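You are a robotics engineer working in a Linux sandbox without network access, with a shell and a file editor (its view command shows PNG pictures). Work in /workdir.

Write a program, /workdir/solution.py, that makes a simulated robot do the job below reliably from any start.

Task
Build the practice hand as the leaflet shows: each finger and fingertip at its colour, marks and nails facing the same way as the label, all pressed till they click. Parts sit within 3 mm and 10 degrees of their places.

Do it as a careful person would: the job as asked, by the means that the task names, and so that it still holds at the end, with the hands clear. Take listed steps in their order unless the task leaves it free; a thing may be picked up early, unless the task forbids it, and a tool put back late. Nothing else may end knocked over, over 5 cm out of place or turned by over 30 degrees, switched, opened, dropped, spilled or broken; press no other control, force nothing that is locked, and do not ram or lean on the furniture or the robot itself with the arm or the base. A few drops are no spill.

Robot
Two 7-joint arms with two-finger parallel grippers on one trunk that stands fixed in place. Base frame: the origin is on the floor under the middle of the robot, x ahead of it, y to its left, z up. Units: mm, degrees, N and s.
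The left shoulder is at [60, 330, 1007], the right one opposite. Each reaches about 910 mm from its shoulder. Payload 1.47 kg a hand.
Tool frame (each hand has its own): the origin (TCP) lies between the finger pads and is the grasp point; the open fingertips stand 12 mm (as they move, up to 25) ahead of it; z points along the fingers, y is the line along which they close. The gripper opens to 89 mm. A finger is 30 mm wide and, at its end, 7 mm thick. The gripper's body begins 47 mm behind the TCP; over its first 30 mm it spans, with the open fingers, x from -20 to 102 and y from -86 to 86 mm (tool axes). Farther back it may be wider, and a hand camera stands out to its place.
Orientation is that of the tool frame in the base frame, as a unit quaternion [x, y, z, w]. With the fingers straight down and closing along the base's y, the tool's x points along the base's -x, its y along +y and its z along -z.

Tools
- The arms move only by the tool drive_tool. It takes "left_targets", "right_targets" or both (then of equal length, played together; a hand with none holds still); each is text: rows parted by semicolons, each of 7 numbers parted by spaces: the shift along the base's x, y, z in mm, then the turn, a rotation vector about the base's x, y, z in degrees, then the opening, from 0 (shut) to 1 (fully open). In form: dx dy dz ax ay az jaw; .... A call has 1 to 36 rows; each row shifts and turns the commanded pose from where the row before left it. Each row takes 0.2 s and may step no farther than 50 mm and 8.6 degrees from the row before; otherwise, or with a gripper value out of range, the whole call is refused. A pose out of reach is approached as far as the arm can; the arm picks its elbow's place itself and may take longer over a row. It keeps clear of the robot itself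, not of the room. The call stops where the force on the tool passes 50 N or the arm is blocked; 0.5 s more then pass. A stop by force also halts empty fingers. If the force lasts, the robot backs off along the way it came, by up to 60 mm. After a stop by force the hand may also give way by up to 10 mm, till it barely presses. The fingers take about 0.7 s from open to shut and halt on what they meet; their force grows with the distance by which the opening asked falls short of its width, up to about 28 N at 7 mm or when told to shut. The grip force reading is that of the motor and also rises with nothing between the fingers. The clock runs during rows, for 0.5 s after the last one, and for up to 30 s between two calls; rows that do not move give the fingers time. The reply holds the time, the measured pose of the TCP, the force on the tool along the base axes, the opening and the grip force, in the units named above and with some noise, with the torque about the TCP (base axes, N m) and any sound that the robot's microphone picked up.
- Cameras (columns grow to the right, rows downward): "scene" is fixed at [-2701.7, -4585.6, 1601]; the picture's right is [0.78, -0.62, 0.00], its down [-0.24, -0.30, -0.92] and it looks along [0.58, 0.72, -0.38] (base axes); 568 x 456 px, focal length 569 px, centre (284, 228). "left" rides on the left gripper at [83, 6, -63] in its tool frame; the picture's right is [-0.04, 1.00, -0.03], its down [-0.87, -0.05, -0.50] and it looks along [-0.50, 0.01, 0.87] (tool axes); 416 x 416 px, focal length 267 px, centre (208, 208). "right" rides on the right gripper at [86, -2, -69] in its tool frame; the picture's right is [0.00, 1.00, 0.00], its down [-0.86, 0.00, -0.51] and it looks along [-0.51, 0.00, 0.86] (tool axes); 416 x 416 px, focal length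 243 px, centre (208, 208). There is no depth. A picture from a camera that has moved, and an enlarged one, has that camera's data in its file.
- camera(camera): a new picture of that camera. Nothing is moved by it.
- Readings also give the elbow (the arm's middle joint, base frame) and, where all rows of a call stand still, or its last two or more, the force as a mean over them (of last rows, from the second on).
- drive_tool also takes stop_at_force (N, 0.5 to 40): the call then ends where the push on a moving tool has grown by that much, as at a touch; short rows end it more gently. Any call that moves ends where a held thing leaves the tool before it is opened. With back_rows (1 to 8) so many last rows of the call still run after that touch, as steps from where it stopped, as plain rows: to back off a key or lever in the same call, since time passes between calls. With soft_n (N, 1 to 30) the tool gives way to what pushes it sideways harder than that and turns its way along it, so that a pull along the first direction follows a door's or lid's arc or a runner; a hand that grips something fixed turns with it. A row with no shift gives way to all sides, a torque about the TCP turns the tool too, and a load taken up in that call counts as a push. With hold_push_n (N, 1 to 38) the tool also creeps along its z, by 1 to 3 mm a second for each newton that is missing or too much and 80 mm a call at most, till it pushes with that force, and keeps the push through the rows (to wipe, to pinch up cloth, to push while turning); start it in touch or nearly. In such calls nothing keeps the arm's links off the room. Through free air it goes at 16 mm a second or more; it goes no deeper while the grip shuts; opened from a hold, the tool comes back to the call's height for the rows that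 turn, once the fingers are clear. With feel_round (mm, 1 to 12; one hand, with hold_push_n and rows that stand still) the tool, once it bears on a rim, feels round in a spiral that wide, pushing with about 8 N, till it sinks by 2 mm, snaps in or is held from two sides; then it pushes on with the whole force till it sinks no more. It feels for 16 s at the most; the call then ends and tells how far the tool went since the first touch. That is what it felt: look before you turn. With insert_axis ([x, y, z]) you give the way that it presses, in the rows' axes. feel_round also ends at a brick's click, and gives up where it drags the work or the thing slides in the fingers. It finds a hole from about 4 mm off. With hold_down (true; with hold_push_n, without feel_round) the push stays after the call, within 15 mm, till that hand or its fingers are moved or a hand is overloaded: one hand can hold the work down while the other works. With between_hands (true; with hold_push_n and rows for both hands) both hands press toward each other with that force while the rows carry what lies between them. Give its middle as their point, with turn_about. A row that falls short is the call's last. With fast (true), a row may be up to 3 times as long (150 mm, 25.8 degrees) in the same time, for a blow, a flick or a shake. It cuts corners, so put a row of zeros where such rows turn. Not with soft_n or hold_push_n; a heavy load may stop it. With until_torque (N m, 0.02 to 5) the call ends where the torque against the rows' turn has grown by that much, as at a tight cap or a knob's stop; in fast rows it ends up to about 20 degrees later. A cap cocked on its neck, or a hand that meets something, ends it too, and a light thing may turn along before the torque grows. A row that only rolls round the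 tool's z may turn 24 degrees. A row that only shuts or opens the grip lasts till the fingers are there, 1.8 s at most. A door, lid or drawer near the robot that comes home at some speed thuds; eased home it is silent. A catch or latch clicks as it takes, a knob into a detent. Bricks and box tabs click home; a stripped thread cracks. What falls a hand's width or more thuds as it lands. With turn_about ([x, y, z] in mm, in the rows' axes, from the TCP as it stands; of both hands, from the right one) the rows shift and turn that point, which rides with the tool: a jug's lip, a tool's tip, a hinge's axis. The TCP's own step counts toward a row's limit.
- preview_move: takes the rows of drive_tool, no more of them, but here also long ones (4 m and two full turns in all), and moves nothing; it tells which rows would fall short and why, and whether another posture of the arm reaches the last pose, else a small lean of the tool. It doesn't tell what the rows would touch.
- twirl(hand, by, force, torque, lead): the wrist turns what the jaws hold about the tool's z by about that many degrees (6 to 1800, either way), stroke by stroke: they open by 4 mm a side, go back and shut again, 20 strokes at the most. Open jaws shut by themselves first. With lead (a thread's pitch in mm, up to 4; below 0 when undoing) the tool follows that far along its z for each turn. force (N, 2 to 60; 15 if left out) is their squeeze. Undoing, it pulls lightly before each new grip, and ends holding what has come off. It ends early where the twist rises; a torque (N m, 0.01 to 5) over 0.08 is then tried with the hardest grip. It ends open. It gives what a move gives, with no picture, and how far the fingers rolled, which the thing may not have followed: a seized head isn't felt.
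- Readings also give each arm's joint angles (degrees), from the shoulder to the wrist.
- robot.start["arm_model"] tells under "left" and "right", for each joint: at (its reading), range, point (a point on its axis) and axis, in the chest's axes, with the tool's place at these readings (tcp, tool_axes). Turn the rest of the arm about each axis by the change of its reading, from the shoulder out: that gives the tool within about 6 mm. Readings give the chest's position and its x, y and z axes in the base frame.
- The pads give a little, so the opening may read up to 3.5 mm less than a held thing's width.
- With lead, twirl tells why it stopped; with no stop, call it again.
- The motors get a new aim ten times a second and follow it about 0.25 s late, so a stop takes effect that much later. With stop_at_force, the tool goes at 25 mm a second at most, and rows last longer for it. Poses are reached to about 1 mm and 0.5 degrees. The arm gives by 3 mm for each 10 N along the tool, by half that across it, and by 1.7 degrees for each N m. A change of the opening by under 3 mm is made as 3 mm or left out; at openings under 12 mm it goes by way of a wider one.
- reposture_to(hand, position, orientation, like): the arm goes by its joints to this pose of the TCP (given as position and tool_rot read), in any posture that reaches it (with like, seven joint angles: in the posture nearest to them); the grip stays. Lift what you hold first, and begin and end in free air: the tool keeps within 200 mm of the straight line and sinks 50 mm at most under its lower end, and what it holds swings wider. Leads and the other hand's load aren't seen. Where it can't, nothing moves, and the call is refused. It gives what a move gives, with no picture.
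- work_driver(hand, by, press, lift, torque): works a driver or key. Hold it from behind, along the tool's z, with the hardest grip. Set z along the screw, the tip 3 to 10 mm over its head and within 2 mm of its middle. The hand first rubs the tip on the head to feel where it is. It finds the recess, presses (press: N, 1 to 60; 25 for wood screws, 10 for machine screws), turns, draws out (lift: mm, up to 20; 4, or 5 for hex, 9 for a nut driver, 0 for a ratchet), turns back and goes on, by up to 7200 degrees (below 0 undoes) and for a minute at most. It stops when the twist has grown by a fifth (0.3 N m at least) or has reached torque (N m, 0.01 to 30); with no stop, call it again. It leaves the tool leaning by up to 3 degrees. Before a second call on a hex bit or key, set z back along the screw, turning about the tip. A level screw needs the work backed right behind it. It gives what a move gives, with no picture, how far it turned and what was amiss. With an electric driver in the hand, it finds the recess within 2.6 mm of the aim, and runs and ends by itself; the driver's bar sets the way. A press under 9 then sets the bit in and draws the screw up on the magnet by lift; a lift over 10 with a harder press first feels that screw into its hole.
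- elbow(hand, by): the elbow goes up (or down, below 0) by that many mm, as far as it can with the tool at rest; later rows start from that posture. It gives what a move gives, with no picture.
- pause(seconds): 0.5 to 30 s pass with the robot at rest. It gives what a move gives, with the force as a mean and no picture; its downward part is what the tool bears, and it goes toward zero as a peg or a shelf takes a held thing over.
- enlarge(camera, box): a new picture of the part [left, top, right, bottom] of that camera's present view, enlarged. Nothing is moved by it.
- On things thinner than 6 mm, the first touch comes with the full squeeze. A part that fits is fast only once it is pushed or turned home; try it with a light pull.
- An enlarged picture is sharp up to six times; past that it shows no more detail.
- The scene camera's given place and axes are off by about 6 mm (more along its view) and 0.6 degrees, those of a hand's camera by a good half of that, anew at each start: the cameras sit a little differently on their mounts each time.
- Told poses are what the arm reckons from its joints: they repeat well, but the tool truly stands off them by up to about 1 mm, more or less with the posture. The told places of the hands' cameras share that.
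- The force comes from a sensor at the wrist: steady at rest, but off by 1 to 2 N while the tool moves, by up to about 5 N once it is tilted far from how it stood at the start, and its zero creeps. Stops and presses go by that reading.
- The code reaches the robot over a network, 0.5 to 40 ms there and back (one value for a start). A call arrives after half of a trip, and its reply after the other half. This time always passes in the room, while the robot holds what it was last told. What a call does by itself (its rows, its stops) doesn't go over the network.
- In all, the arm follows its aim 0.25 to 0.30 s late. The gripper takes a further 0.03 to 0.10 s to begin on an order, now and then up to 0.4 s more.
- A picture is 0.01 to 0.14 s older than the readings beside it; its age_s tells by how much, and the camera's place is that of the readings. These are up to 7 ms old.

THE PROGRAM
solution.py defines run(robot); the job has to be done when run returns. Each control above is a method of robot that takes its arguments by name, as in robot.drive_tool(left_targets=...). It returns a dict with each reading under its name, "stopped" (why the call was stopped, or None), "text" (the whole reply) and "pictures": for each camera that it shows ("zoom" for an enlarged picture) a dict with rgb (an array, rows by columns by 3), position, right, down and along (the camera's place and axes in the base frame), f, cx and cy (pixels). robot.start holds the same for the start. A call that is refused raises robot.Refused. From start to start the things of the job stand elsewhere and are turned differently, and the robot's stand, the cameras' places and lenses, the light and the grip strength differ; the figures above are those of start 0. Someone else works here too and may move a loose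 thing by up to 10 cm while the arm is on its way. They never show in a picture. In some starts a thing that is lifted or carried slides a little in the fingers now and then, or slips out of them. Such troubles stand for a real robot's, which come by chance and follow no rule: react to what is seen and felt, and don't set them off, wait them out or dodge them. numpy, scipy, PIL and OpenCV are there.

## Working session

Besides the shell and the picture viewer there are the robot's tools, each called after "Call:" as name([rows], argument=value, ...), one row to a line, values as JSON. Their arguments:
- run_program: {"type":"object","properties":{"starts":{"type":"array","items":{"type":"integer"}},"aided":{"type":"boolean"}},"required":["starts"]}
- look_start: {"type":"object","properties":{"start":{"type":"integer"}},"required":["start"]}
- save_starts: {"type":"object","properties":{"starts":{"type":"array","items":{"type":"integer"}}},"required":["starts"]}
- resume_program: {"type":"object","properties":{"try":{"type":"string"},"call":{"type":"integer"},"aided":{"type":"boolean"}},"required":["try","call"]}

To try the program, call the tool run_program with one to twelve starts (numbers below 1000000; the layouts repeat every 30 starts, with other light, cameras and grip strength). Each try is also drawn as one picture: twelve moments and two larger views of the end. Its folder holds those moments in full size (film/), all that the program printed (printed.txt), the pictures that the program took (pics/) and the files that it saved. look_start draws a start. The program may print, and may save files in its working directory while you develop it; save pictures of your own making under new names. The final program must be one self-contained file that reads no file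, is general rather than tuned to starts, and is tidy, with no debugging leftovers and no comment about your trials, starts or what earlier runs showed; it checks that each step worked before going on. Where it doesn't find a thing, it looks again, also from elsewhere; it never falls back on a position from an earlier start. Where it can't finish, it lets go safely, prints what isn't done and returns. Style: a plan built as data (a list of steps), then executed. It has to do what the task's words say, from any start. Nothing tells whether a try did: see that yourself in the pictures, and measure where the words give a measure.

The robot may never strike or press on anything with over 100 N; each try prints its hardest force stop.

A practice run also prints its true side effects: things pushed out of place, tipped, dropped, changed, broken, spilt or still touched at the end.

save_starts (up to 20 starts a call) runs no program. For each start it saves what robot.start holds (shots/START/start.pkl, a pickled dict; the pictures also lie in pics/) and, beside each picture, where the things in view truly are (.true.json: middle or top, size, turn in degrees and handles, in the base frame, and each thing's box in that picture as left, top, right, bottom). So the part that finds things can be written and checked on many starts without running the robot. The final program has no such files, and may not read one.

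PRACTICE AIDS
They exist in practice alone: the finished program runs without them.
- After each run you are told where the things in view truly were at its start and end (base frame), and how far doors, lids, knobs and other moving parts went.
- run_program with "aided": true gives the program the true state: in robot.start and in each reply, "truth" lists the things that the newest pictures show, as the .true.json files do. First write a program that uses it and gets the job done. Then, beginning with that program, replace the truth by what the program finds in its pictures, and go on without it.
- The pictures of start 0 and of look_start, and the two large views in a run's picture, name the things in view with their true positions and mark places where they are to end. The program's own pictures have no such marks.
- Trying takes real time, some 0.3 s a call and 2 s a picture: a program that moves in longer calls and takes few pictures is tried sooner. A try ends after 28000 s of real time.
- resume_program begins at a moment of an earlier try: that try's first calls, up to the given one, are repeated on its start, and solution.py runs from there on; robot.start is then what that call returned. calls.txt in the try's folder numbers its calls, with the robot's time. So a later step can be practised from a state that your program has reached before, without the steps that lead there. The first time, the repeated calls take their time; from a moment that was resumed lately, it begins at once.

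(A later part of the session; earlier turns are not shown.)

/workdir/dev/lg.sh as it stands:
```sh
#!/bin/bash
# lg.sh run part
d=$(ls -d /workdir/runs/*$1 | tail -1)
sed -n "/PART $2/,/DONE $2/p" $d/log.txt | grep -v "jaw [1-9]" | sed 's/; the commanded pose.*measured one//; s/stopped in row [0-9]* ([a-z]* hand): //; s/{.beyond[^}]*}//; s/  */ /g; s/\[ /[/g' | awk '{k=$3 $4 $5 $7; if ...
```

```bash
cd /workdir; cat src/j_plan.py src/k_arms.py src/i_room.py
```

```text
# ---------------------------------------------------------------- how to hold a part, and where to change the hold

EYE, SIGHT = (85, 0, -66), np.linspace(0.12, 0.8, 12)[:, None]


@dataclass
class Grip:
    """The tool's pose in a part's frame, the part's width between the pads, and what speaks against this hold."""
    pose: np.ndarray
    width: float
    cost: float = 0


def side_grips(width, span, spins, leans, depths, lows):
    """Holds across a part's axis, which the pads must cover somewhere within the span.

    The tool is spun about that axis and leans from it. Its pads reach so low, and some depth past the axis."""
    spin, lean, depth, low = lattice(spins, leans, depths, lows).T
    R, reach = turn(lean[:, None] * EY) @ TOOL_DOWN, finger_reach(width)
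    pad_end = np.column_stack([15 * abs(R[:, 0, 0]) - depth, 0 * depth, low - 15 * R[:, 2, 0]])
    poses = spun(spin) @ pose(pad_end - reach * R[:, :, 2], R)
    x, _, z = np.moveaxis(place(invert(poses), lattice([0], [0], np.arange(*span))), -1, 0)
    covered = ramp(np.min([15 - abs(x), reach - z, z - reach + 38], 0), -1, 3).sum(1)
    return [Grip(T @ flip, width, 6 / length) for flip in spun([0, 180]) for T, length in zip(poses, covered) if length > 2.5]


def grips(part):
    """Holds for the part when it stands, the usual ones for it as it lies now, and further ones for tight places."""
    up, further = bearing(part.pose[2, :3]), []
    if part.kind == 'palm':
        standing = side_grips(29, (84, 112), (0, 180), (0, 8, 16, 25, 35), [20], [88])
        # The palm is carried best with the camera high up and well away from it.
        lying = [replace(grip, cost=grip.cost + 30 * np.clip(0.86 - grip.pose[2, 0], 0, 0.2))
                 for lean, depth in product((45, 52, 60, 75, 90, 105, 120), (3, 7, 11))
                 for grip in side_grips(56, (0, 26), [90 * np.sign(up)], [lean], [depth], [below_flare(lean, depth)])]
    else:
        length = 17 if part.kind == 'tip' else part.shape.high[2] - 9
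        lows = (1.5, 6) if part.kind == 'tip' else (length - 24, length - 11)
        standing = side_grips(17, (0, length), range(0, 360, 15), (0, 10, 20, 32, 44, 56), (15, 7), lows)
        lows = (1.5, length - 8) + ((-1, -3) if part.kind == 'tip' else (length / 2 - 7, length - 18))
        lying = side_grips(17, (0, length), [up], (30, 37, 45, 52, 60), (6.5, 4), lows)
        further = side_grips(17, (0, length), up + np.arange(-18, 19, 9), (30, 37, 45, 52, 60, *range(70, 151, 10)),
                             (6.5, 4), np.arange(-22.5, length - 4, 4))
        ends = part.shape.low[2], part.shape.high[2]
        further += [Grip(spun(up + lean, np.mean(ends) * UP) @ pose((finger_reach(np.ptp(ends)) - depth, aside, 0), axes(-EX, sign * EY)),
                         np.ptp(ends), 4 - depth / 5 + abs(aside) / 10)
                    for lean, depth, aside, sign in product((0, 20, -20, 35, -35), (6, 3), (0, 9, -9), (1, -1))]

    def clears_body(grip):
        points = place(invert(grip.pose), part.hull)[:, None]
        return not np.all((points > BODY[:, 0] - 3) & (points < BODY[:, 1] + 3), -1).any()

    return [list(filter(clears_body, group)) for group in ((standing, [], []) if part.upright else (standing, lying, further))]


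def below_flare(lean, depth):
    """How low the pads must reach on the palm's wrist for their upper edge to stay below its flare."""
    lean = np.radians(lean)
    return 27 - 30 * np.sin(lean) - max(0, (4.5 + depth) / np.tan(lean))


def free_spots(scene, room, radius, count=7):
    """Places near the stand that are level within that radius and have the most room around them."""
    grid = zone_grid(1, 0)
    grid[..., 2] = room.relief
    level = (cv2.morphologyEx(room.relief, cv2.MORPH_GRADIENT, disc(1)) < 1) & (scene.inland > 0)
    low = room.relief < scene.table + BOARD_THICKNESS + 1
    level, low = (cv2.distanceTransform(area.astype(np.uint8), cv2.DIST_L2, 3)[::5, ::5] for area in (level & low, low))
    grid, inland = grid[::5, ::5], scene.inland[::5, ::5]
    merit = (np.minimum(low, 70) - norm(grid - scene.things['stand'].middle) / 12 - abs(reach_to(grid) - 560) / 5
             - np.maximum(110 - inland, 0) / 2 - 1000 * ((level < radius) | (inland < 32 + radius)))
    spots = []
    while len(spots) < count and merit.max() > -500:
        spots.append(grid[np.unravel_index(merit.argmax(), merit.shape)])
        merit[norm(grid - spots[-1]) < 70] = -1000
    return spots


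class Route:
    """The cheapest ways for a part from where it is to its home, with stops at which the hold is changed.

    Tool poses cost more for each time that they have been tried."""

    def __init__(self, scene, part, tried=()):
        self.part, self.tried, self.room = part, tried, Room(scene.relief([part]))
        self.kinds, self.stops = map(np.array, zip(('start', part.pose), ('home', part.home), *self.stopovers(scene)))
        self.drop = np.select([self.kinds == 'stand', self.kinds == 'spot'], [10, 3.5])
        standing, lying, further = grips(part)
        many = 400 if part.kind == 'finger' else 100
        self.grips = lying + self.best(standing, 1, many) + (self.best(further, 0, 120) if lying else self.best(standing, 0, many))
        self.put, self.take = self.costs(self.grips)
        toll = 5 + norm(self.stops[:, :3, 3] - part.home[:3, 3]) / 500 + 12 * (self.kinds == 'palm')
        toll[:2] = 30, 0
        self.rest = np.where(self.kinds == 'home', 0, 1000.0)
        for _ in range(4):
            self.onward = (self.put + self.rest[:, None, None]).min(0)
            self.rest = np.minimum(self.rest, toll + (self.take + self.onward).min((1, 2), initial=np.inf))

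    def stopovers(self, scene):
        """Free spots on the table, and the holes or the peg that keep the part upright, either way round."""
        part, rests = self.part, []
        if not part.upright:
            R = turn(-bearing(part.pose[:3, 2]) * UP) @ part.pose[:3, :3]
            rests.append(axes(EX, R[:, 0]) if part.round else R)
        if part.kind == 'tip':
            rests.append(np.eye(3))
        outline = part.shape.corners[::7, 0]
        for R, spot in product(rests, free_spots(scene, self.room, 42 if part.kind == 'palm' else 18)):
            T = spun(range(0, 360, 30), spot) @ pose(-R @ (0, 0, part.shape.middle[2]), R)
            T = shifted(T, -scene.gap(part, T)[:, None] * UP)
            yield from (('spot', stop) for stop in T[self.room.clearance(T, outline, 9) > -0.5])
        if part.kind == 'palm':
            yield from (('stand', stop) for stop in part.home @ spun((0, 180)))
        if part.kind == 'finger':
            for name, holes in ('rack', RACK_HOLES), ('palm', sorted(set(SOCKETS.values()) - {part.seat})):
                T = np.array([scene.things[name].pose @ spun(spin, hole) for hole, spin in product(holes, (0, 180))])
                yield from ((name, stop) for stop in T[self.room.above(T[:, None, :3, 3], 11) > -3])

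    def best(self, grips, stop, count):
        """So many grips that are cheap at this stop, with the tool turned in as many ways as may be."""
        cost = self.costs(grips, [stop])[1, 0].min(1)
        grips = [grips[k] for k in np.argsort(cost) if cost[k] < np.inf]
        rank = crowding(9.1 * np.reshape([grip.pose[:3, 1:3] for grip in grips], (-1, 6)) + 10.5)
        return [grips[k] for k in np.argsort(np.sort(cost)[:len(rank)] + rank / 2)[:count]]

    def costs(self, grips, stops=slice(None), grace=0):
        """What it costs to put the part down, and to take it up: at each stop, with each grip, by each hand."""
        tools = self.stops[stops, None] @ np.reshape([grip.pose for grip in grips], (-1, 4, 4))
        widths, own = np.reshape([(grip.width, grip.cost) for grip in grips], (-1, 2)).T
        lean = np.degrees(np.arccos(-tools[..., 2, 2].clip(-1, 1)))
        cost = np.full((2, *lean.shape, 2), np.inf)
        for width in set(widths):
            stop, grip = np.nonzero((widths == width) & (lean < 64 + 2 * grace) & (abs(tools[..., 2, 1]) < 0.35))
            if not len(stop):
                continue
            T, drop, at_home = tools[stop, grip], self.drop[stops][stop], self.kinds[stops][stop] == 'home'
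            tight, roomy = (self.room.headroom(T, width, width + 5 - 2 * grace, more) - 0.5 for more in (0, 3))
            base = own[grip] + (lean[stop, grip] / 50)**2 + at_home * lean[stop, grip] / 5
            base += np.maximum(-tight, 0) / 5 + 1.5 * (roomy < np.minimum(tight, 0) - 1)
            sights = point(T, EYE)[:, None] * SIGHT + self.stops[stops][stop, None, :3, 3] * (1 - SIGHT)
            base += 1.5 * (self.room.above(sights, 4) < -12)
            for before in self.tried:
                base += 2.5 * np.exp(-(norm((T - before)[:, :2, 3]) / 30)**2 - 3 * np.square(T - before)[:, :3, :3].sum((1, 2)))
            base = np.where([tight < -drop - grace * (drop > 0), tight < 0], np.inf, base)
            for k, side in enumerate(SIDES):
                arm, above, higher = (posture(side, shifted(T, height * UP)) for height in (0, 22, 60))
                ease = np.minimum(arm.ease(grace), above.ease(grace))
                ease[self.room.arm_headroom(side, T) < -3 * grace] = -1
                strain = 2 * np.exp(-abs(ease) / 20) + np.maximum(-higher.spare, 0) / 3 + wrist_tipping(arm.joints)
                cost[:, stop, grip, k] = base + np.where(ease < 0, np.inf, strain)
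        return cost

    def exists(self):
        return (self.take[0] + self.onward).min(initial=np.inf) < 1000

    def first_grip(self, tools):
        """The hand and the grip to begin with. Of equals, that is best which a tool is nearest to."""
        totals = self.take[0] + self.onward
        for (g, grip), (k, side) in product(enumerate(self.grips), enumerate(SIDES)):
            distance, angle = apart(tools[side], self.stops[0] @ grip.pose)
            totals[g, k] += min(angle / 20, 1.5) if distance < 150 else 1.5
        g, k = np.unravel_index(totals.argmin(), totals.shape)
        return SIDES[k], self.grips[g]

    def next_stop(self, side, grip):
        """The kind and the pose of the stop to go to with this hold, which is never quite as it was planned; or no kind."""
        totals = self.costs([grip], grace=2)[0, :, 0, SIDES.index(side)] + self.rest
        return self.kinds[totals.argmin()] if totals.min() < np.inf else None, self.stops[totals.argmin()]


# ---------------------------------------------------------------- how to push a thing along the table

def free_shifts(scene, thing, longest):
    """The level shifts that take the thing neither into one that won't give way nor to the table's edge."""
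    shifts = heading(np.arange(0.0, 360, 10))[:, None] * np.arange(4, longest + 1, 4)[:, None]
    points = place(thing.pose, thing.shape.corners[::3, 0])
    room = Room(scene.relief([other for other in scene.known() if other.lying] + scene.members(thing)))
    moved = points + shifts[:, :, None]
    free = room.above(moved, 1) > min(room.above(points, 1), 0) - 3
    free &= scene.inland[cells(moved)].min(-1) > min(scene.inland[cells(points)].min(), 45 if thing.round else 25)
    return shifts[np.minimum.accumulate(free, 1)]


def loosening_pushes(scene, part):
    """Things to push and their shifts, roughly those first that leave the part with the most room."""
    neighbours = [thing for thing in scene.known([part])
                  if thing.lying and norm(thing.middle - part.middle) < thing.shape.radius + part.shape.radius]
    pushes, gains = [], []
    for thing in neighbours + [scene.things['rack'] if part.upright and part.round else part]:
        crowd = cv2.GaussianBlur(np.float32(scene.relief([thing]) > scene.table + BOARD_THICKNESS + 3), None, 14)
        points, shifts = place(thing.pose, thing.hull), free_shifts(scene, thing, 20 if thing.flat else 40)
        for by in shifts[norm(shifts) > 14]:
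            pushes.append((thing, by))
            gains.append(np.mean(crowd[cells(points)] - crowd[cells(points + by)]) + RANDOM.normal(0, 0.03))
    return [pushes[k] for k in np.argsort(gains)[::-1]]


@dataclass
class Stroke:
    """A push of a thing by the shut pads of a hand, which go from the start to the end."""
    thing: Thing
    by: np.ndarray
    side: str
    start: np.ndarray
    end: np.ndarray


def push_stroke(scene, thing, by):
    """The lowest stroke that there is room for, or None. The bare stand is pushed by its peg."""
    points, way, strokes = place(thing.pose, thing.shape.corners[:, 0]), unit(by), {}
    centre = points.mean(0) if thing.round else thing.middle
    if scene.members(thing) == [scene.things['stand']]:
        points = points[points[:, 2] > scene.things['palm'].home[2, 3]]
        points = np.vstack([points, points - 18 * UP])
    along, across, height = (points - centre).dot(axes(UP, way)).T
    crowded, cleared = Room(scene.relief()), Room(scene.relief(scene.members(thing)))
    for side, yaw, lean in product(SIDES, range(0, 360, 90), (0, 10, 20, 30, -20, -40)):
        # The tool leans toward its shoulder, or away from the stand.
        toward = SHOULDER[side] if lean >= 0 else scene.things['stand'].middle
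        R = turn(lean * unit(np.cross(centre - toward, UP))) @ turn((bearing(way) + yaw) * UP) @ TOOL_DOWN
        half_length, half_width = (8, 15) if yaw % 180 else (15, 8)
        slope = R[:, 2] @ way / R[2, 2]
        met = (along - (height - height.min()) * slope)[abs(across) < abs(across).min() + half_width].min()
        touching = centre + height.min() * UP + way * (met - half_length) - finger_reach(0) * R[:, 2]
        path = pose(touching + way * np.linspace(-16, norm(by), 20)[:, None], R)
        rise = 2 - min(cleared.headroom(path, 0, 0, 1).min(), crowded.headroom(path[0], 0, 0, 3),
                       crowded.clearance(path[0], hull_points(BODY, 14), 22), 0)
        path = shifted(path, rise * (UP + way * np.linspace(0, max(slope, 0), 20)[:, None]))
        reached = posture(side, shifted(path, 40 * UP)).ease().min() > 0 and crowded.arm_headroom(side, path).min() > 0
        if reached and rise < (11.5 if thing.round else 16):
            strokes[rise + (abs(lean) + half_length) / 10 + abs(twist(side, path[0])) / 200] = Stroke(thing, by, side, path[0], path[-1])
    return strokes[min(strokes)] if strokes else None


def push_strokes(scene, pushes):
    """Strokes for those of these pushes that there is room for."""
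    return filter(None, (push_stroke(scene, thing, by) for thing, by in pushes))


# ---------------------------------------------------------------- driving the arms

MOST_ROWS = 36
DOWNWARD = [0, 0, -1]


class Setback(Exception):
    """Something went otherwise than planned; a new look and a new try may mend it."""


class Lost(Exception):
    """The job cannot go on."""


class Arms:
    """The robot's controls, in terms of poses."""

    def __init__(self, robot):
        self.robot, self.reading = robot, robot.start
        self.jaw = {side: self.opening(side) for side in SIDES}
        self.lens = {side: View(robot.start['pictures'][side]) for side in SIDES}
        self.mount = {side: invert(self.tool(side)) @ self.lens[side].told for side in SIDES}
        self.correction = dict.fromkeys(SIDES, np.eye(4))
        self.aim = {side: self.tool(side) for side in SIDES}
        self.clicks, self.knocks, self.pushing = 0, 0, False

    def tool(self, side):
        return pose(self.reading[f'{side}_position'], Rotation.from_quat(self.reading[f'{side}_tool_rot']).as_matrix())

    def opening(self, side):
        return self.reading[f'{side}_opening']

    def commanded(self, side):
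        """The pose from which the next rows count. The tool comes to rest a little off it."""
        aim, tool = self.aim[side], self.tool(side)
        return halfway(aim, tool) if max(apart(aim, tool)) < 1.3 else tool

    def drive(self, side, poses=(), still=2, **options):
        """Runs through the poses, a row each, and then stands still for some rows. Tells why it stopped, if it did."""
        poses = list(poses)
        poses += [poses[-1] if poses else self.commanded(side)] * still
        while poses:
            track = np.array([self.commanded(side)] + poses)
            turns = rotvec(track[1:, :3, :3] @ track[:-1, :3, :3].swapaxes(1, 2))
            rows = np.column_stack([np.diff(track[:, :3, 3], axis=0), turns])
            parts = np.maximum(norm(rows[:, :3]) / 49, norm(turns) / 8.5).astype(int) + 1
            if parts.max() > 3:
                return 'off its way'
            count = np.searchsorted(parts.cumsum(), MOST_ROWS, 'right')
            rows = np.repeat((rows / parts[:, None])[:count], parts[:count], 0)
            text = ';'.join(' '.join(f'{value:.3f}' for value in (*row, self.jaw[side] / FULL_OPENING)) for row in rows)
            self.reading = self.robot.drive_tool(**{f'{side}_targets': text}, **options)
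            self.aim[side], self.pushing = track[count], 'hold_push_n' in options
            self.clicks += any('heard' in line and 'snap' in line for line in self.reading['text'].splitlines())
            self.knocks += any(word in str(self.reading['stopped']) for word in ('its limit', 'blocked'))
            if self.reading['stopped'] or 'out of reach' in self.reading['text']:
                return self.reading['stopped'] or 'out of reach'
            del poses[:count]

    def bear_down(self, side, force, soft):
        """Pushes down with that force, giving way to any sideways push that is more than soft."""
        self.drive(side, still=13, hold_push_n=force, soft_n=soft, insert_axis=DOWNWARD)

    def slide(self, side, goal, step, **options):
        return self.drive(side, glide(side, self.tool(side), goal, step), **options)

    def shift(self, side, by, step, **options):
        return self.slide(side, shifted(self.tool(side), by), step, **options)

    def set_jaw(self, side, opening):
        # A push lasts beyond its call, and would throw the hand down as the pads let go.
        if self.pushing:
            self.bear_down(side, 3, soft=2)
        self.jaw[side] = min(opening, FULL_OPENING)
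        self.drive(side, still=3)
        return self.opening(side)

    def joints(self, side):
        return np.array(self.reading[f'{side}_joint angles'])

    def wound_up(self, side):
        """Whether the arm is far from its usual posture, or where it may flip into another one."""
        joints = self.joints(side)
        return abs(posture(side, self.tool(side)).joints[0] - joints).max() > 45 or wrist_tipping(joints) or joints[3] < STRAIGHT_ELBOW

    def reposture(self, side, T, joints):
        """Takes the arm by its joints to that pose and posture. Tells whether it went."""
        with suppress(self.robot.Refused):
            self.reading = self.robot.reposture_to(hand=side, position=T[:3, 3].tolist(), like=joints.tolist(),
                                                   orientation=Rotation.from_matrix(T[:3, :3]).as_quat().tolist())
            return not self.reading['stopped']
        return False

    def aimed(self, side, target, distance, azimuth, tilt, yaw):
        """The tool's pose from which its camera has the target in the open part of its picture."""
        sight = heading(azimuth) * np.sin(np.radians(tilt)) - UP * np.cos(np.radians(tilt))
        R = axes(sight, heading(yaw)) @ axes(self.mount[side][:3, :3] @ (0, -0.21, 1), EX).T
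        return pose(target - sight * distance - R @ self.mount[side][:3, 3], R)

    def picture(self, side, points=None):
        """A view from that hand's camera, enlarged to these points if any are given."""
        lens = self.lens[side]
        lens.camera = self.tool(side) @ self.mount[side] @ self.correction[side]
        at = np.array([(0, 0), lens.size]) if points is None else np.clip(lens.project(points), 0, lens.size)
        half = int(np.clip(np.ptp(at, axis=0).max(), lens.size[0] / 6, lens.size[0]) / 2)
        middle = np.clip((at.min(0) + at.max(0)) / 2, half, lens.size - half).astype(int)
        reply = self.robot.enlarge(camera=side, box=np.append(middle - half, middle + half).tolist())
        picture = reply['pictures']['zoom']
        return View(picture, side, camera_pose(picture) @ invert(self.mount[side]), self.opening(side), self.correction[side])


# ---------------------------------------------------------------- room for the arm

# The gripper's body, its neck, the block at its back and the camera, as boxes in the tool's frame.
BODY = np.array([((-20, -50, -78), (30, 50, -47)), ((-38, -48, -170), (40, 48, -79)), ((-60, -18, -122), (-38, 18, -80)),
                 ((30, -24, -100), (102, 28, -52)), ((102, -24, -96), (110, 28, -64))])


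def hull_points(boxes, step):
    """Points on the boxes' faces, but for the faces that look along y, which always stand upright."""
    points = []
    for low, high in boxes:
        grid = lattice(*(np.linspace(a, b, int(np.ceil((b - a) / step)) + 1) for a, b in zip(low, high)))
        points.append(grid[((grid == low) | (grid == high))[:, ::2].any(1)])
    return np.concatenate(points).astype(np.float32)


@cache
def gripper_points(width, opening):
    """Points on the gripper as it moves between two openings, in groups by the gap that they keep sideways."""
    shut, wide = finger_boxes(width), finger_boxes(opening)
    shut[:, 0, 1], shut[:, 1, 1] = np.minimum(shut, wide)[:, 0, 1], np.maximum(shut, wide)[:, 1, 1]
    return [(hull_points(BODY, 14), 7), (hull_points(shut[4:], 8), 4), (hull_points(shut[:4], 4), 1)]


class Room:
    """The free space above a map of heights."""

    def __init__(self, relief):
        self.relief, self.grown = relief, {}

    def above(self, points, gap):
        """How far each set of points lies above all that is within that gap of it."""
        if gap not in self.grown:
            self.grown[gap] = cv2.dilate(self.relief, disc(gap) if gap < 10 else np.ones((2 * gap, 2 * gap), np.uint8))
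        return (points[..., 2] - self.grown[gap][cells(points)]).min(-1)

    def clearance(self, poses, points, gap):
        """The same for these points as they are carried by each of the poses."""
        batches = np.array_split(poses.reshape(-1, 4, 4), poses.size // 1600 + 1)
        return np.concatenate([self.above(place(batch, points), gap) for batch in batches]).reshape(poses.shape[:-2])

    def headroom(self, tools, width, opening, more=0):
        """How far the gripper could sink from each of these poses."""
        return np.min([self.clearance(tools, points, gap + more) - gap // 4
                       for points, gap in gripper_points(round(width), round(opening))], 0)

    def arm_headroom(self, side, tools):
        arm = posture(side, tools)
        forearm = arm.wrist[:, None] - arm.forearm[:, None] * np.arange(0, 250, 60)[:, None]
        points = np.concatenate([place(tools, lattice([0], [0], (-200, -247, -290))), forearm], 1)
        return np.minimum(self.above(points, 26) - 55, self.above(points, 48) - 38)

    def widest(self, T, width, most=16):
        """The opening with which to go round something of that width at this pose."""
        least = min(self.headroom(T, width, width + 5), 1) - 0.3
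        return next(min(width + more, FULL_OPENING) for more in (most, 8 + most / 2, 16, 12, 9, 7, 5)
                    if more == 5 or self.headroom(T, width, min(width + 2 * more - 5, 110)) >= least)

    def spare(self, side, tools, openings, load):
        """How far a travelling arm and its load could sink from each of these poses."""
        return np.min([self.headroom(tools, *openings, 11), self.clearance(tools, load, 14), self.arm_headroom(side, tools) + 10], 0)

    def way(self, side, stops, openings, load):
        """Tool poses through these stops, raised so that the gripper and its load pass over everything."""
        path = np.concatenate([stops[:1]] + [glide(side, A, B, 24) for A, B in zip(stops, stops[1:])])
        for _ in range(2):
            z = path[:, 2, 3] + np.maximum(14 - self.spare(side, path, openings, load), 0)
            for _ in range(len(z)**2):
                z[1:-1] = np.maximum(z[1:-1], (z[:-2] + z[2:]) / 2)
            path[:, 2, 3] = z
            path = within_reach(side, path)
        return path
```

```bash
cd /workdir; dev/lg.sh 038_start79 "teal finger" | head -70
```

```text
682 c277 PART teal finger
682 c277 grip right w17 lean 9 twist -119 padend [-0.2 0.1 37.5] total 10.1
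698 c281 see v108 teal finger 0.49 d[-0.5 0.5 -0. ] r[0.1 0.5 -1.2] err[0 0 -1]
698 c281 grip right w17 lean 10 twist -121 padend [-0.2 0.1 37.5] total 10.1
707 c284 feel None off [0.1 -0.1 0.6] F [-0.1 -0.2 -0.1]
709 c286 jaw 0 -> 16.6 F [0.1 -0.3 -0.3]
709 c287 inhand v109 0.60 d[0.3 -0.1 0.1] r[-0.4 0.2 1.3] err[0 0 -1]
713 c289 next rack [706.7 -15.2 772. ] z[0 0 100] yaw-89 lean 10 twist 49 cam high
722 c291 see v110 rack 0.08 REJECTED d[-0.5 0.3 -0.3] r[0. -0. 0.2] err[0 1 -1]
722 c291 HUNT rack [668.5 -115.9 762.4]
734 c297 see v113 rack 0.12 REJECTED d[-0.2 -0.2 -0.4] r[0. -0. 0.1] err[-1 0 -1]
734 c297 see v113 rack -1.00 REJECTED None 
749 c305 see v117 rack 0.16 REJECTED d[-0.2 -0.1 -0.5] r[-0. 0. 0.1] err[-1 0 -1]
749 c305 see v117 rack -1.00 REJECTED None 
749 c305 see v117 purple finger 0.65 d[0.1 0. 0.1] r[0.2 -0. 0.9] err[0 0 0]
749 c305 see v117 pink finger 0.37 REJECTED d[-0.3 0.1 -0.2] r[0.1 0.4 -0.6] err[0 0 -1]
749 c305 see v117 pink finger 0.37 REJECTED d[-0.4 0. -0.2] r[0.1 0.4 -0.5] err[0 0 -1]
749 c305 see v117 pink finger 0.37 d[-0.3 0.1 -0.2] r[0.1 0.4 -0.6] err[0 0 -1]
749 c305 see v117 red tip 0.28 REJECTED d[-0.3 0.1 -0.1] r[0.1 1.4 -2.9] err[0 0 -1]
749 c305 see v117 red tip 0.27 REJECTED d[9.3 -114.9 -38.1] r[41.5 36.4 -78.1] err[-14 -136 -2]
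749 c305 see v117 red tip 0.28 d[-0.3 0.1 -0.1] r[0.1 1.4 -2.9] err[0 0 -1]
749 c305 see v117 yellow tip 0.56 d[-0. -0.2 -0. ] r[-0.5 -0.7 0.8] err[0 0 -1]
749 c305 see v117 teal tip 0.42 d[-0.3 -0.1 0.1] r[0.6 0.3 4.4] err[1 1 -1]
749 c305 see v117 pink tip 0.22 REJECTED d[0.6 0. -0.4] r[-0.9 -2.4 -0.1] err[0 1 -1]
749 c305 see v117 pink tip 0.22 REJECTED d[0.4 0. -0.5] r[-0.9 -1.9 -0.1] err[0 1 -1]
749 c305 see v117 pink tip 0.22 d[0.6 0. -0.4] r[-0.9 -2.4 -0.1] err[0 1 -1]
762 c308 REPOSTURE [3 33 27 79 -20 73 -107] got [3 33 27 79 -20 73 -106] [637.0, -113.5, 945.0] 
763 c309 REPOSTURE [22 30 0 71 0 79 -119] got [22 30 0 71 0 79 -118] [636.3, -101.2, 996.8] 
774 c313 see v120 rack 0.15 REJECTED d[0. 0. -0.2] r[0. -0. 0.1] err[0 0 -1]
774 c313 see v120 rack 0.01 REJECTED d[-3.4 -15.6 0.6] r[-0.1 0.1 175.2] err[-16 3 0]
787 c319 see v123 rack 0.10 REJECTED d[0.1 -0.2 -0.2] r[0. 0. 0.] err[-1 0 -1]
787 c319 see v123 rack -1.00 REJECTED None 
801 c325 see v126 rack 0.18 REJECTED d[-0.1 0.1 -0.5] r[-0. 0. -0.1] err[0 0 -1]
801 c325 see v126 rack -1.00 REJECTED None 
801 c326 REPOSTURE [15 30 0 71 0 79 140] got [15 30 -1 71 0 78 140] [659.7, -173.0, 995.4] 
816 c332 see v129 rack 0.19 REJECTED d[-0.1 -0.5 -0.2] r[0. -0. -0.1] err[-1 0 -1]
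816 c332 see v129 rack -1.00 REJECTED None 
830 c338 see v132 rack 0.18 REJECTED d[0. -0. -0.4] r[-0. -0. 0.1] err[0 0 -1]
830 c338 see v132 rack -1.00 REJECTED None 
843 c344 see v135 rack 0.01 REJECTED d[0.2 -0.3 -0.1] r[-0. -0. 0.1] err[-1 0 -1]
843 c344 see v135 rack -1.00 REJECTED None 
857 c350 see v138 rack 0.12 REJECTED d[0.4 -0. -0.1] r[-0. 0. 0.1] 
857 c350 see v138 rack -1.00 REJECTED None 
869 c356 see v141 rack -0.03 REJECTED d[-0.3 -0.1 -0.2] r[0. 0. -0.2] err[-1 0 -1]
869 c356 see v141 rack -1.00 REJECTED None 
869 c357 REPOSTURE [41 16 -4 111 -42 32 15] got [39 16 -1 111 -43 33 15] [583.6, 9.3, 946.9] 
872 c358 REPOSTURE [41 20 0 95 0 65 -24] got [40 20 1 95 0 65 -24] [490.8, 43.8, 943.3] 
886 c364 see v144 rack 0.12 REJECTED d[-0.3 0.4 -0.3] r[-0. 0. -0.] err[0 0 -1]
886 c364 see v144 rack -1.00 REJECTED None 
886 c365 REPOSTURE [17 2 13 91 19 41 -50] got [10 2 20 91 18 41 -50] [600.2, 16.5, 1246.4] 
889 c366 REPOSTURE [28 31 0 79 0 70 -30] got [28 31 0 80 0 69 -30] [605.5, -33.9, 935.7] 
899 c371 REPOSTURE [-4 -42 -20 140 -11 30 -39] got [-4 -42 -20 140 -11 30 -39] [460.0, -525.0, 1177.4] 
901 c372 REPOSTURE [-19 -5 0 114 0 72 -44] got [-17 -6 -2 114 0 72 -44] [485.2, -475.4, 1023.5] 
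908 c374 see v147 rack -0.05 REJECTED d[-1.5 1.6 0. ] r[-0. 0. 1.2] 
908 c374 see v147 rack -1.00 REJECTED None 
926 c381 see v150 rack 0.02 REJECTED d[-0.4 -0.7 -0. ] r[0. -0. -0.2] 
926 c381 see v150 rack -1.00 REJECTED None 
933 c386 REPOSTURE [33 38 0 42 0 100 -20] got [33 37 0 43 0 100 -20] [579.3, 7.8, 1096.9] 
935 c387 ! ['heard: thud']
935 c387 STOP None the held thing left the tool
939 c387 push None the held thing left the tool moved [54.6 246.4 -175.7] 37.9deg F [-0.2 0.4 0.2] op 0.0
939 c387 SETBACK the teal finger is no longer in the grip
939 c388 ! ['heard: thud, thud']
947 c388 SETBACK the teal finger is no longer in the grip
949 c389 SETBACK the teal finger is no longer in the grip
955 c390 SETBACK the teal finger is no longer in the grip
955 c391 REPOSTURE [-17 -12 -34 122 5 62 -11] got [-18 -12 -33 122 5 62 -12] [357.2, -669.1, 1016.3] 
957 c392 REPOSTURE [-48 -6 0 109 0 77 -5] got [-46 -6 -2 109 0 77 -4] [363.5, -661.9, 1053.3] 
970 c394 SETBACK the teal finger is no longer in the grip
973 c395 SETBACK the teal finger is no longer in the grip
```

View /workdir/runs/038_start79/film.png

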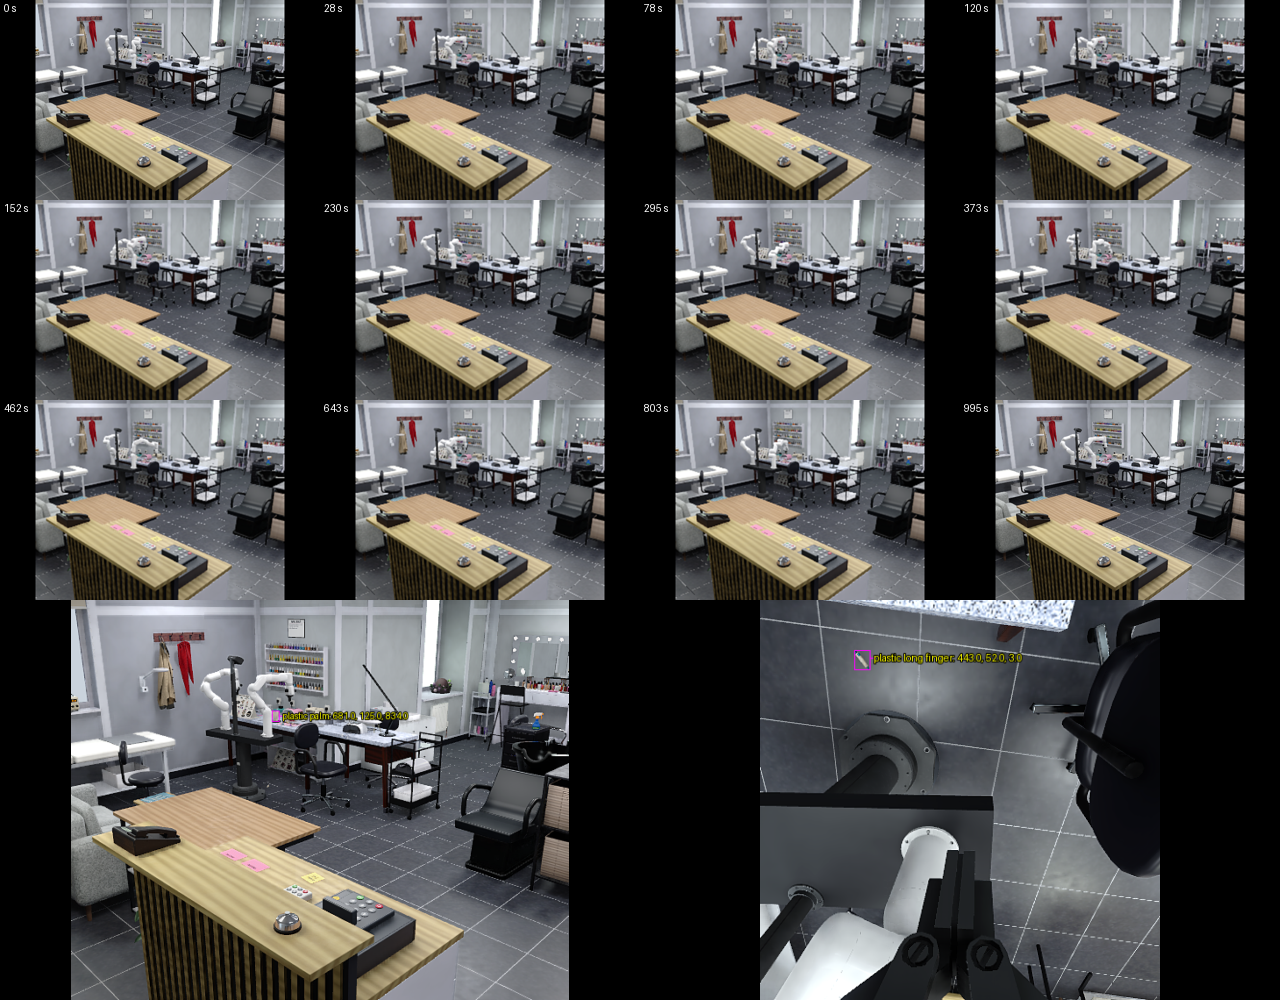

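```bash
cd /workdir; cat src/e_fit.py; grep "rack" runs/038_start79/log.txt | head -8; cat dev/sv.py; export OMP_NUM_THREADS=1; python3 dev/sv.py 038_start79 110-113 raw big
```

```text
# ---------------------------------------------------------------- telling materials by their colour

# Each look: material, its mean (redness, blueness, log brightness) against the table top,
# the spreads of these three, and how redness and blueness go together.
LOOKS = [
    ('red', (1.05, 0.05, -0.7), (0.26, 0.08, 0.45), 0.1),
    ('red', (0.68, 0.0, -0.85), (0.17, 0.055, 0.5), 0.2),
    ('yellow', (0.27, -0.62, -0.3), (0.08, 0.17, 0.45), 0.0),
    ('teal', (-0.6, -0.01, -0.55), (0.19, 0.06, 0.45), 0.1),
    ('purple', (0.39, 0.58, -0.7), (0.11, 0.18, 0.5), 0.75),
    ('pink', (0.47, 0.15, -0.08), (0.08, 0.05, 0.25), 0.6),
    ('pink', (0.57, 0.2, -0.65), (0.11, 0.065, 0.4), 0.6),
    ('cream', (0.105, -0.09, 0.1), (0.04, 0.025, 0.3), 0.2),
    ('cream', (0.15, -0.085, -0.55), (0.08, 0.035, 0.35), 0.1),
    ('board', (0.25, 0.03, 0.05), (0.04, 0.027, 0.25), 0.3),
    ('board', (0.31, 0.055, -0.6), (0.05, 0.035, 0.3), 0.3),
    ('table', (0.01, 0.0, 0.0), (0.035, 0.022, 0.3), -0.5),
    ('table', (0.08, 0.02, -0.35), (0.06, 0.022, 0.3), 0.5),
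    ('table', (0.01, 0.01, -1.2), (0.05, 0.035, 0.55), 0.0),
]


def tones(rgb):
    level = rgb.mean(-1)
    return np.stack([(rgb[..., 0] - rgb[..., 1]) / (level + 0.15), (rgb[..., 2] - rgb[..., 1]) / (level + 0.15),
                     np.log(level + 0.05)], -1)


def ramp(value, low, high):
    return np.clip((value - low) / (high - low), 0, 1)


def window(view, table, width):
    """A square of pixels about that wide on the table."""
    side = int(np.clip(width * view.f * np.clip(-1.15 * view.camera[2, 2], 0.35, 1) / (view.eye[2] - table), 5, 150)) | 1
    return np.ones((side, side), np.uint8)


def speckled(view, table):
    """From 0 to 1: how surely a pixel lies in the table's speckles and in no smooth patch."""
    grey, square = view.rgb.mean(2, dtype=np.float32), window(view, table, 9)
    if len(square) > 9:
        return ramp(cv2.erode(cv2.morphologyEx(np.log(blur(grey, 0.8) + 25), cv2.MORPH_GRADIENT, square), square), 0.07, 0.17)
    # From afar the speckles are dots: unlike edges and lines, they curve the brightness both ways.
    xx, yy, xy = (cv2.Sobel(blur(np.sqrt(grey + 10), 0.7), -1, *order) for order in ((2, 0), (0, 2), (1, 1)))
    dots = ndimage.median_filter(cv2.dilate(abs(abs(xx + yy) - np.hypot(xx - yy, 2 * xy)), np.ones((2, 2))), 9)
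    return ramp(dots / np.percentile(dots, 85), 0.3, 0.5)


def table_colour(views, table):
    pixels = [blur(view.rgb, 3)[cv2.erode(speckled(view, table), np.ones((15, 15))) > 0.9] for view in views]
    return np.median(np.concatenate(pixels), 0).astype(np.float32)


def classified(view, white, table):
    """The view, with each pixel's share of each material, from 0 to 255."""
    tone = tones(blur(view.rgb / white, 0.9))
    share = np.full(tone.shape[:2] + (len(MATERIALS),), 1e-9, np.float32)
    for material, mean, spread, link in LOOKS:
        a, b, level = np.moveaxis((tone - np.float32(mean)) / np.float32(spread), -1, 0)
        distance = (a**2 + b**2 - 2 * link * a * b) / (1 - link**2) + level**2
        share[..., MATERIALS.index(material)] += (1 + distance / 10)**-6.5 / (np.prod(spread) * np.sqrt(1 - link**2))
    share /= share.sum(-1, keepdims=True)
    neutral, level, rough = share[..., MATERIALS.index('table')].copy(), tone[..., 2], speckled(view, table)
    rule = {'table': neutral * rough, 'grey': neutral * (1 - rough) * ramp(level, -1.0, -0.6),
            'black': ramp(level, -0.1, -1.0), 'white': (1 - share[..., :5].sum(-1)) * ramp(level, -0.3, 0.05),
            'hole': ramp(cv2.morphologyEx(level, cv2.MORPH_BLACKHAT, window(view, table, 22)), 0.15, 0.45)}
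    for material, value in rule.items():
        share[..., MATERIALS.index(material)] = value
    view.share = (255 * share).astype(np.uint8)
    return view


def share_at(view, at, material):
    """How surely these pixels show that material. In deep shade it is as likely as not."""
    column, row = np.moveaxis(np.clip(np.rint(at), 0, view.size - 1).astype(int), -1, 0)
    return np.maximum(view.share[row, column, material], view.share[row, column, MATERIALS.index('black')] / 2) / 255


# ---------------------------------------------------------------- fitting a shape to its edges

def find_edges(view, edge, reach):
    """For each outline point: how far along its normal the picture has that edge, and how surely."""
    steps = np.arange(-reach - 4, reach + 5)
    line = edge.at[:, None] + steps[:, None] * edge.normal[:, None]
    across = edge.normal[:, None, ::-1] * [1, -1]
    rgb = sum(sample(view.rgb, line + k * across).astype(np.float32) for k in (-2, -1, 0, 1, 2)) / 5
    strength = norm(ndimage.gaussian_filter1d(rgb, 0.8, axis=1, order=1))
    inner = share_at(view, line, edge.inner[:, None])
    outer = np.where(edge.outer[:, None] < 0, 1 - inner, share_at(view, line, edge.outer[:, None]))
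    count = 2 * reach + 1
    inside, outside = (sum(share[:, k:k + count] for k in ks) / 3 for share, ks in ((inner, (0, 1, 2)), (outer, (6, 7, 8))))
    before, here, after = (strength[:, k:k + count] for k in (3, 4, 5))
    sure = (0.1 + inside) * (0.2 + outside) * here / (here + 6) * (here >= np.maximum(before, after))
    best = np.arange(len(sure)), (sure * (1 - 0.3 * (steps[4:-4] / reach)**2)).argmax(1)
    return best[1] - reach + vertex(before[best], here[best], after[best]).clip(-0.5, 0.5), sure[best]


def fit(shape, T, views, covers, leeway=(8, 8, 8, 20, 20, 20), frame=np.eye(3), reaches=(4, 4, 2.5, 1.5, 0.9, 0.6), slip=0.002):
    """The pose near T whose edges lie on those in the views, and how well they do, from 0 to about 1.

    The leeway tells how far T may be off, along and about the frame's axes. Each view may be off a little, too,
    and more so along its line of sight, because the shape's size is not known exactly."""
    sights = [point(T, shape.middle) - view.eye for view in views]
    prior = 1 / np.append(leeway, [norm(sight) * np.array([slip, slip, 0.8 / shape.radius]) for sight in sights])**2
    total = np.zeros(len(prior))
    for reach in reaches:
        centre = point(T, shape.middle)
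        rows, misses, sures, grains = [np.zeros((0, len(prior)))], [[]], [[]], [[]]
        for k, (view, cover) in enumerate(zip(views, covers)):
            own, sight = slice(6 + 3 * k, 9 + 3 * k), axes(sights[k], view.camera[:3, 0])
            edge = outline(view, shape, shifted(T, sight @ total[own]), cover)
            if len(edge.at) < 8:
                continue
            points = place(T, edge.points)
            grain = np.maximum((points - view.eye) @ view.camera[:3, 2], 20) / view.f
            miss, sure = find_edges(view, edge, int(np.clip(reach / grain.mean(), 2, 36)))
            slope = -np.sum(edge.normal * view.sightlines(edge.at)[:, :2], 1)
            push = np.column_stack([edge.normal, slope]) @ view.camera[:3, :3].T
            row = np.zeros((len(miss), len(prior)))
            row[:, :3], row[:, 3:6] = push @ frame, np.radians(np.cross(points - centre, push) @ frame)
            row[:, own] = push @ sight
            rows.append(row), misses.append(miss * grain), grains.append(grain), sures.append(sure)
        rows, misses, sures, grains = (np.concatenate(values) for values in (rows, misses, sures, grains))
        step, weights = np.zeros(len(prior)), sures * 0.2 / (0.15**2 + (0.6 * grains)**2 + (0.1 * reach)**2)
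        for tightness in (0.5, 1, 2, 3, 4):
            weighted = rows.T * weights / (1 + ((misses - rows @ step) / np.maximum(reach / tightness, grains))**2)
            step = np.linalg.solve(weighted @ rows + np.diag(prior), weighted @ misses - prior * total)
        total += step
        R = turn(frame @ step[3:6]) @ T[:3, :3]
        T = pose(centre + frame @ step[:3] - R @ shape.middle, R)
    return T, np.sum(sures / (1 + ((misses - rows @ step) / (grains + 0.2))**2)) / (len(sures) + 20)
   49 c24   see v8 rack 0.14 REJECTED [ 668.7 -115.8  752.7] z[  0   0 100] yaw-89 err[ 0  0 -1]
   49 c24  HUNT rack [650.   80.  753.1]
   78 c30   see v11 rack 0.10 REJECTED [667.3 -29.1 752.8] z[  0   0 100] yaw-89 err[-2 87 -1]
  112 c46   see v18 rack 0.19 REJECTED [667.6 -60.3 753.1] z[  0   0 100] yaw-89 
  124 c52   see v21 rack 0.00 REJECTED [666.9  12.  753.1] z[  0   0 100] yaw-89 err[ -2 128   0]
  140 c60   see v24 rack 0.43  [ 668.5 -115.9  752.9] z[  0   0 100] yaw-89 err[ 0  0 -1]
  173 c73   see v30 rack 0.20 REJECTED d[-0.   0.1 -0.4] r[0.  0.  0.1] err[ 0  0 -1]
  230 c87   see v37 rack 0.17 REJECTED d[-0.1 -0.2 -0.4] r[0.  0.  0.1] err[-1  0 -1]
exec(open('/workdir/dev/lib.py').read())
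a=sys.argv[2:]; over='raw' not in a; big='big' in a
ns=[]
for x in a:
    if x[0].isdigit():
        p=x.split('-'); ns+=range(int(p[0]),int(p[-1])+1)
sheet_of(sys.argv[1],ns,min(len(ns),2 if big else 4),2 if big else 1,over)
```

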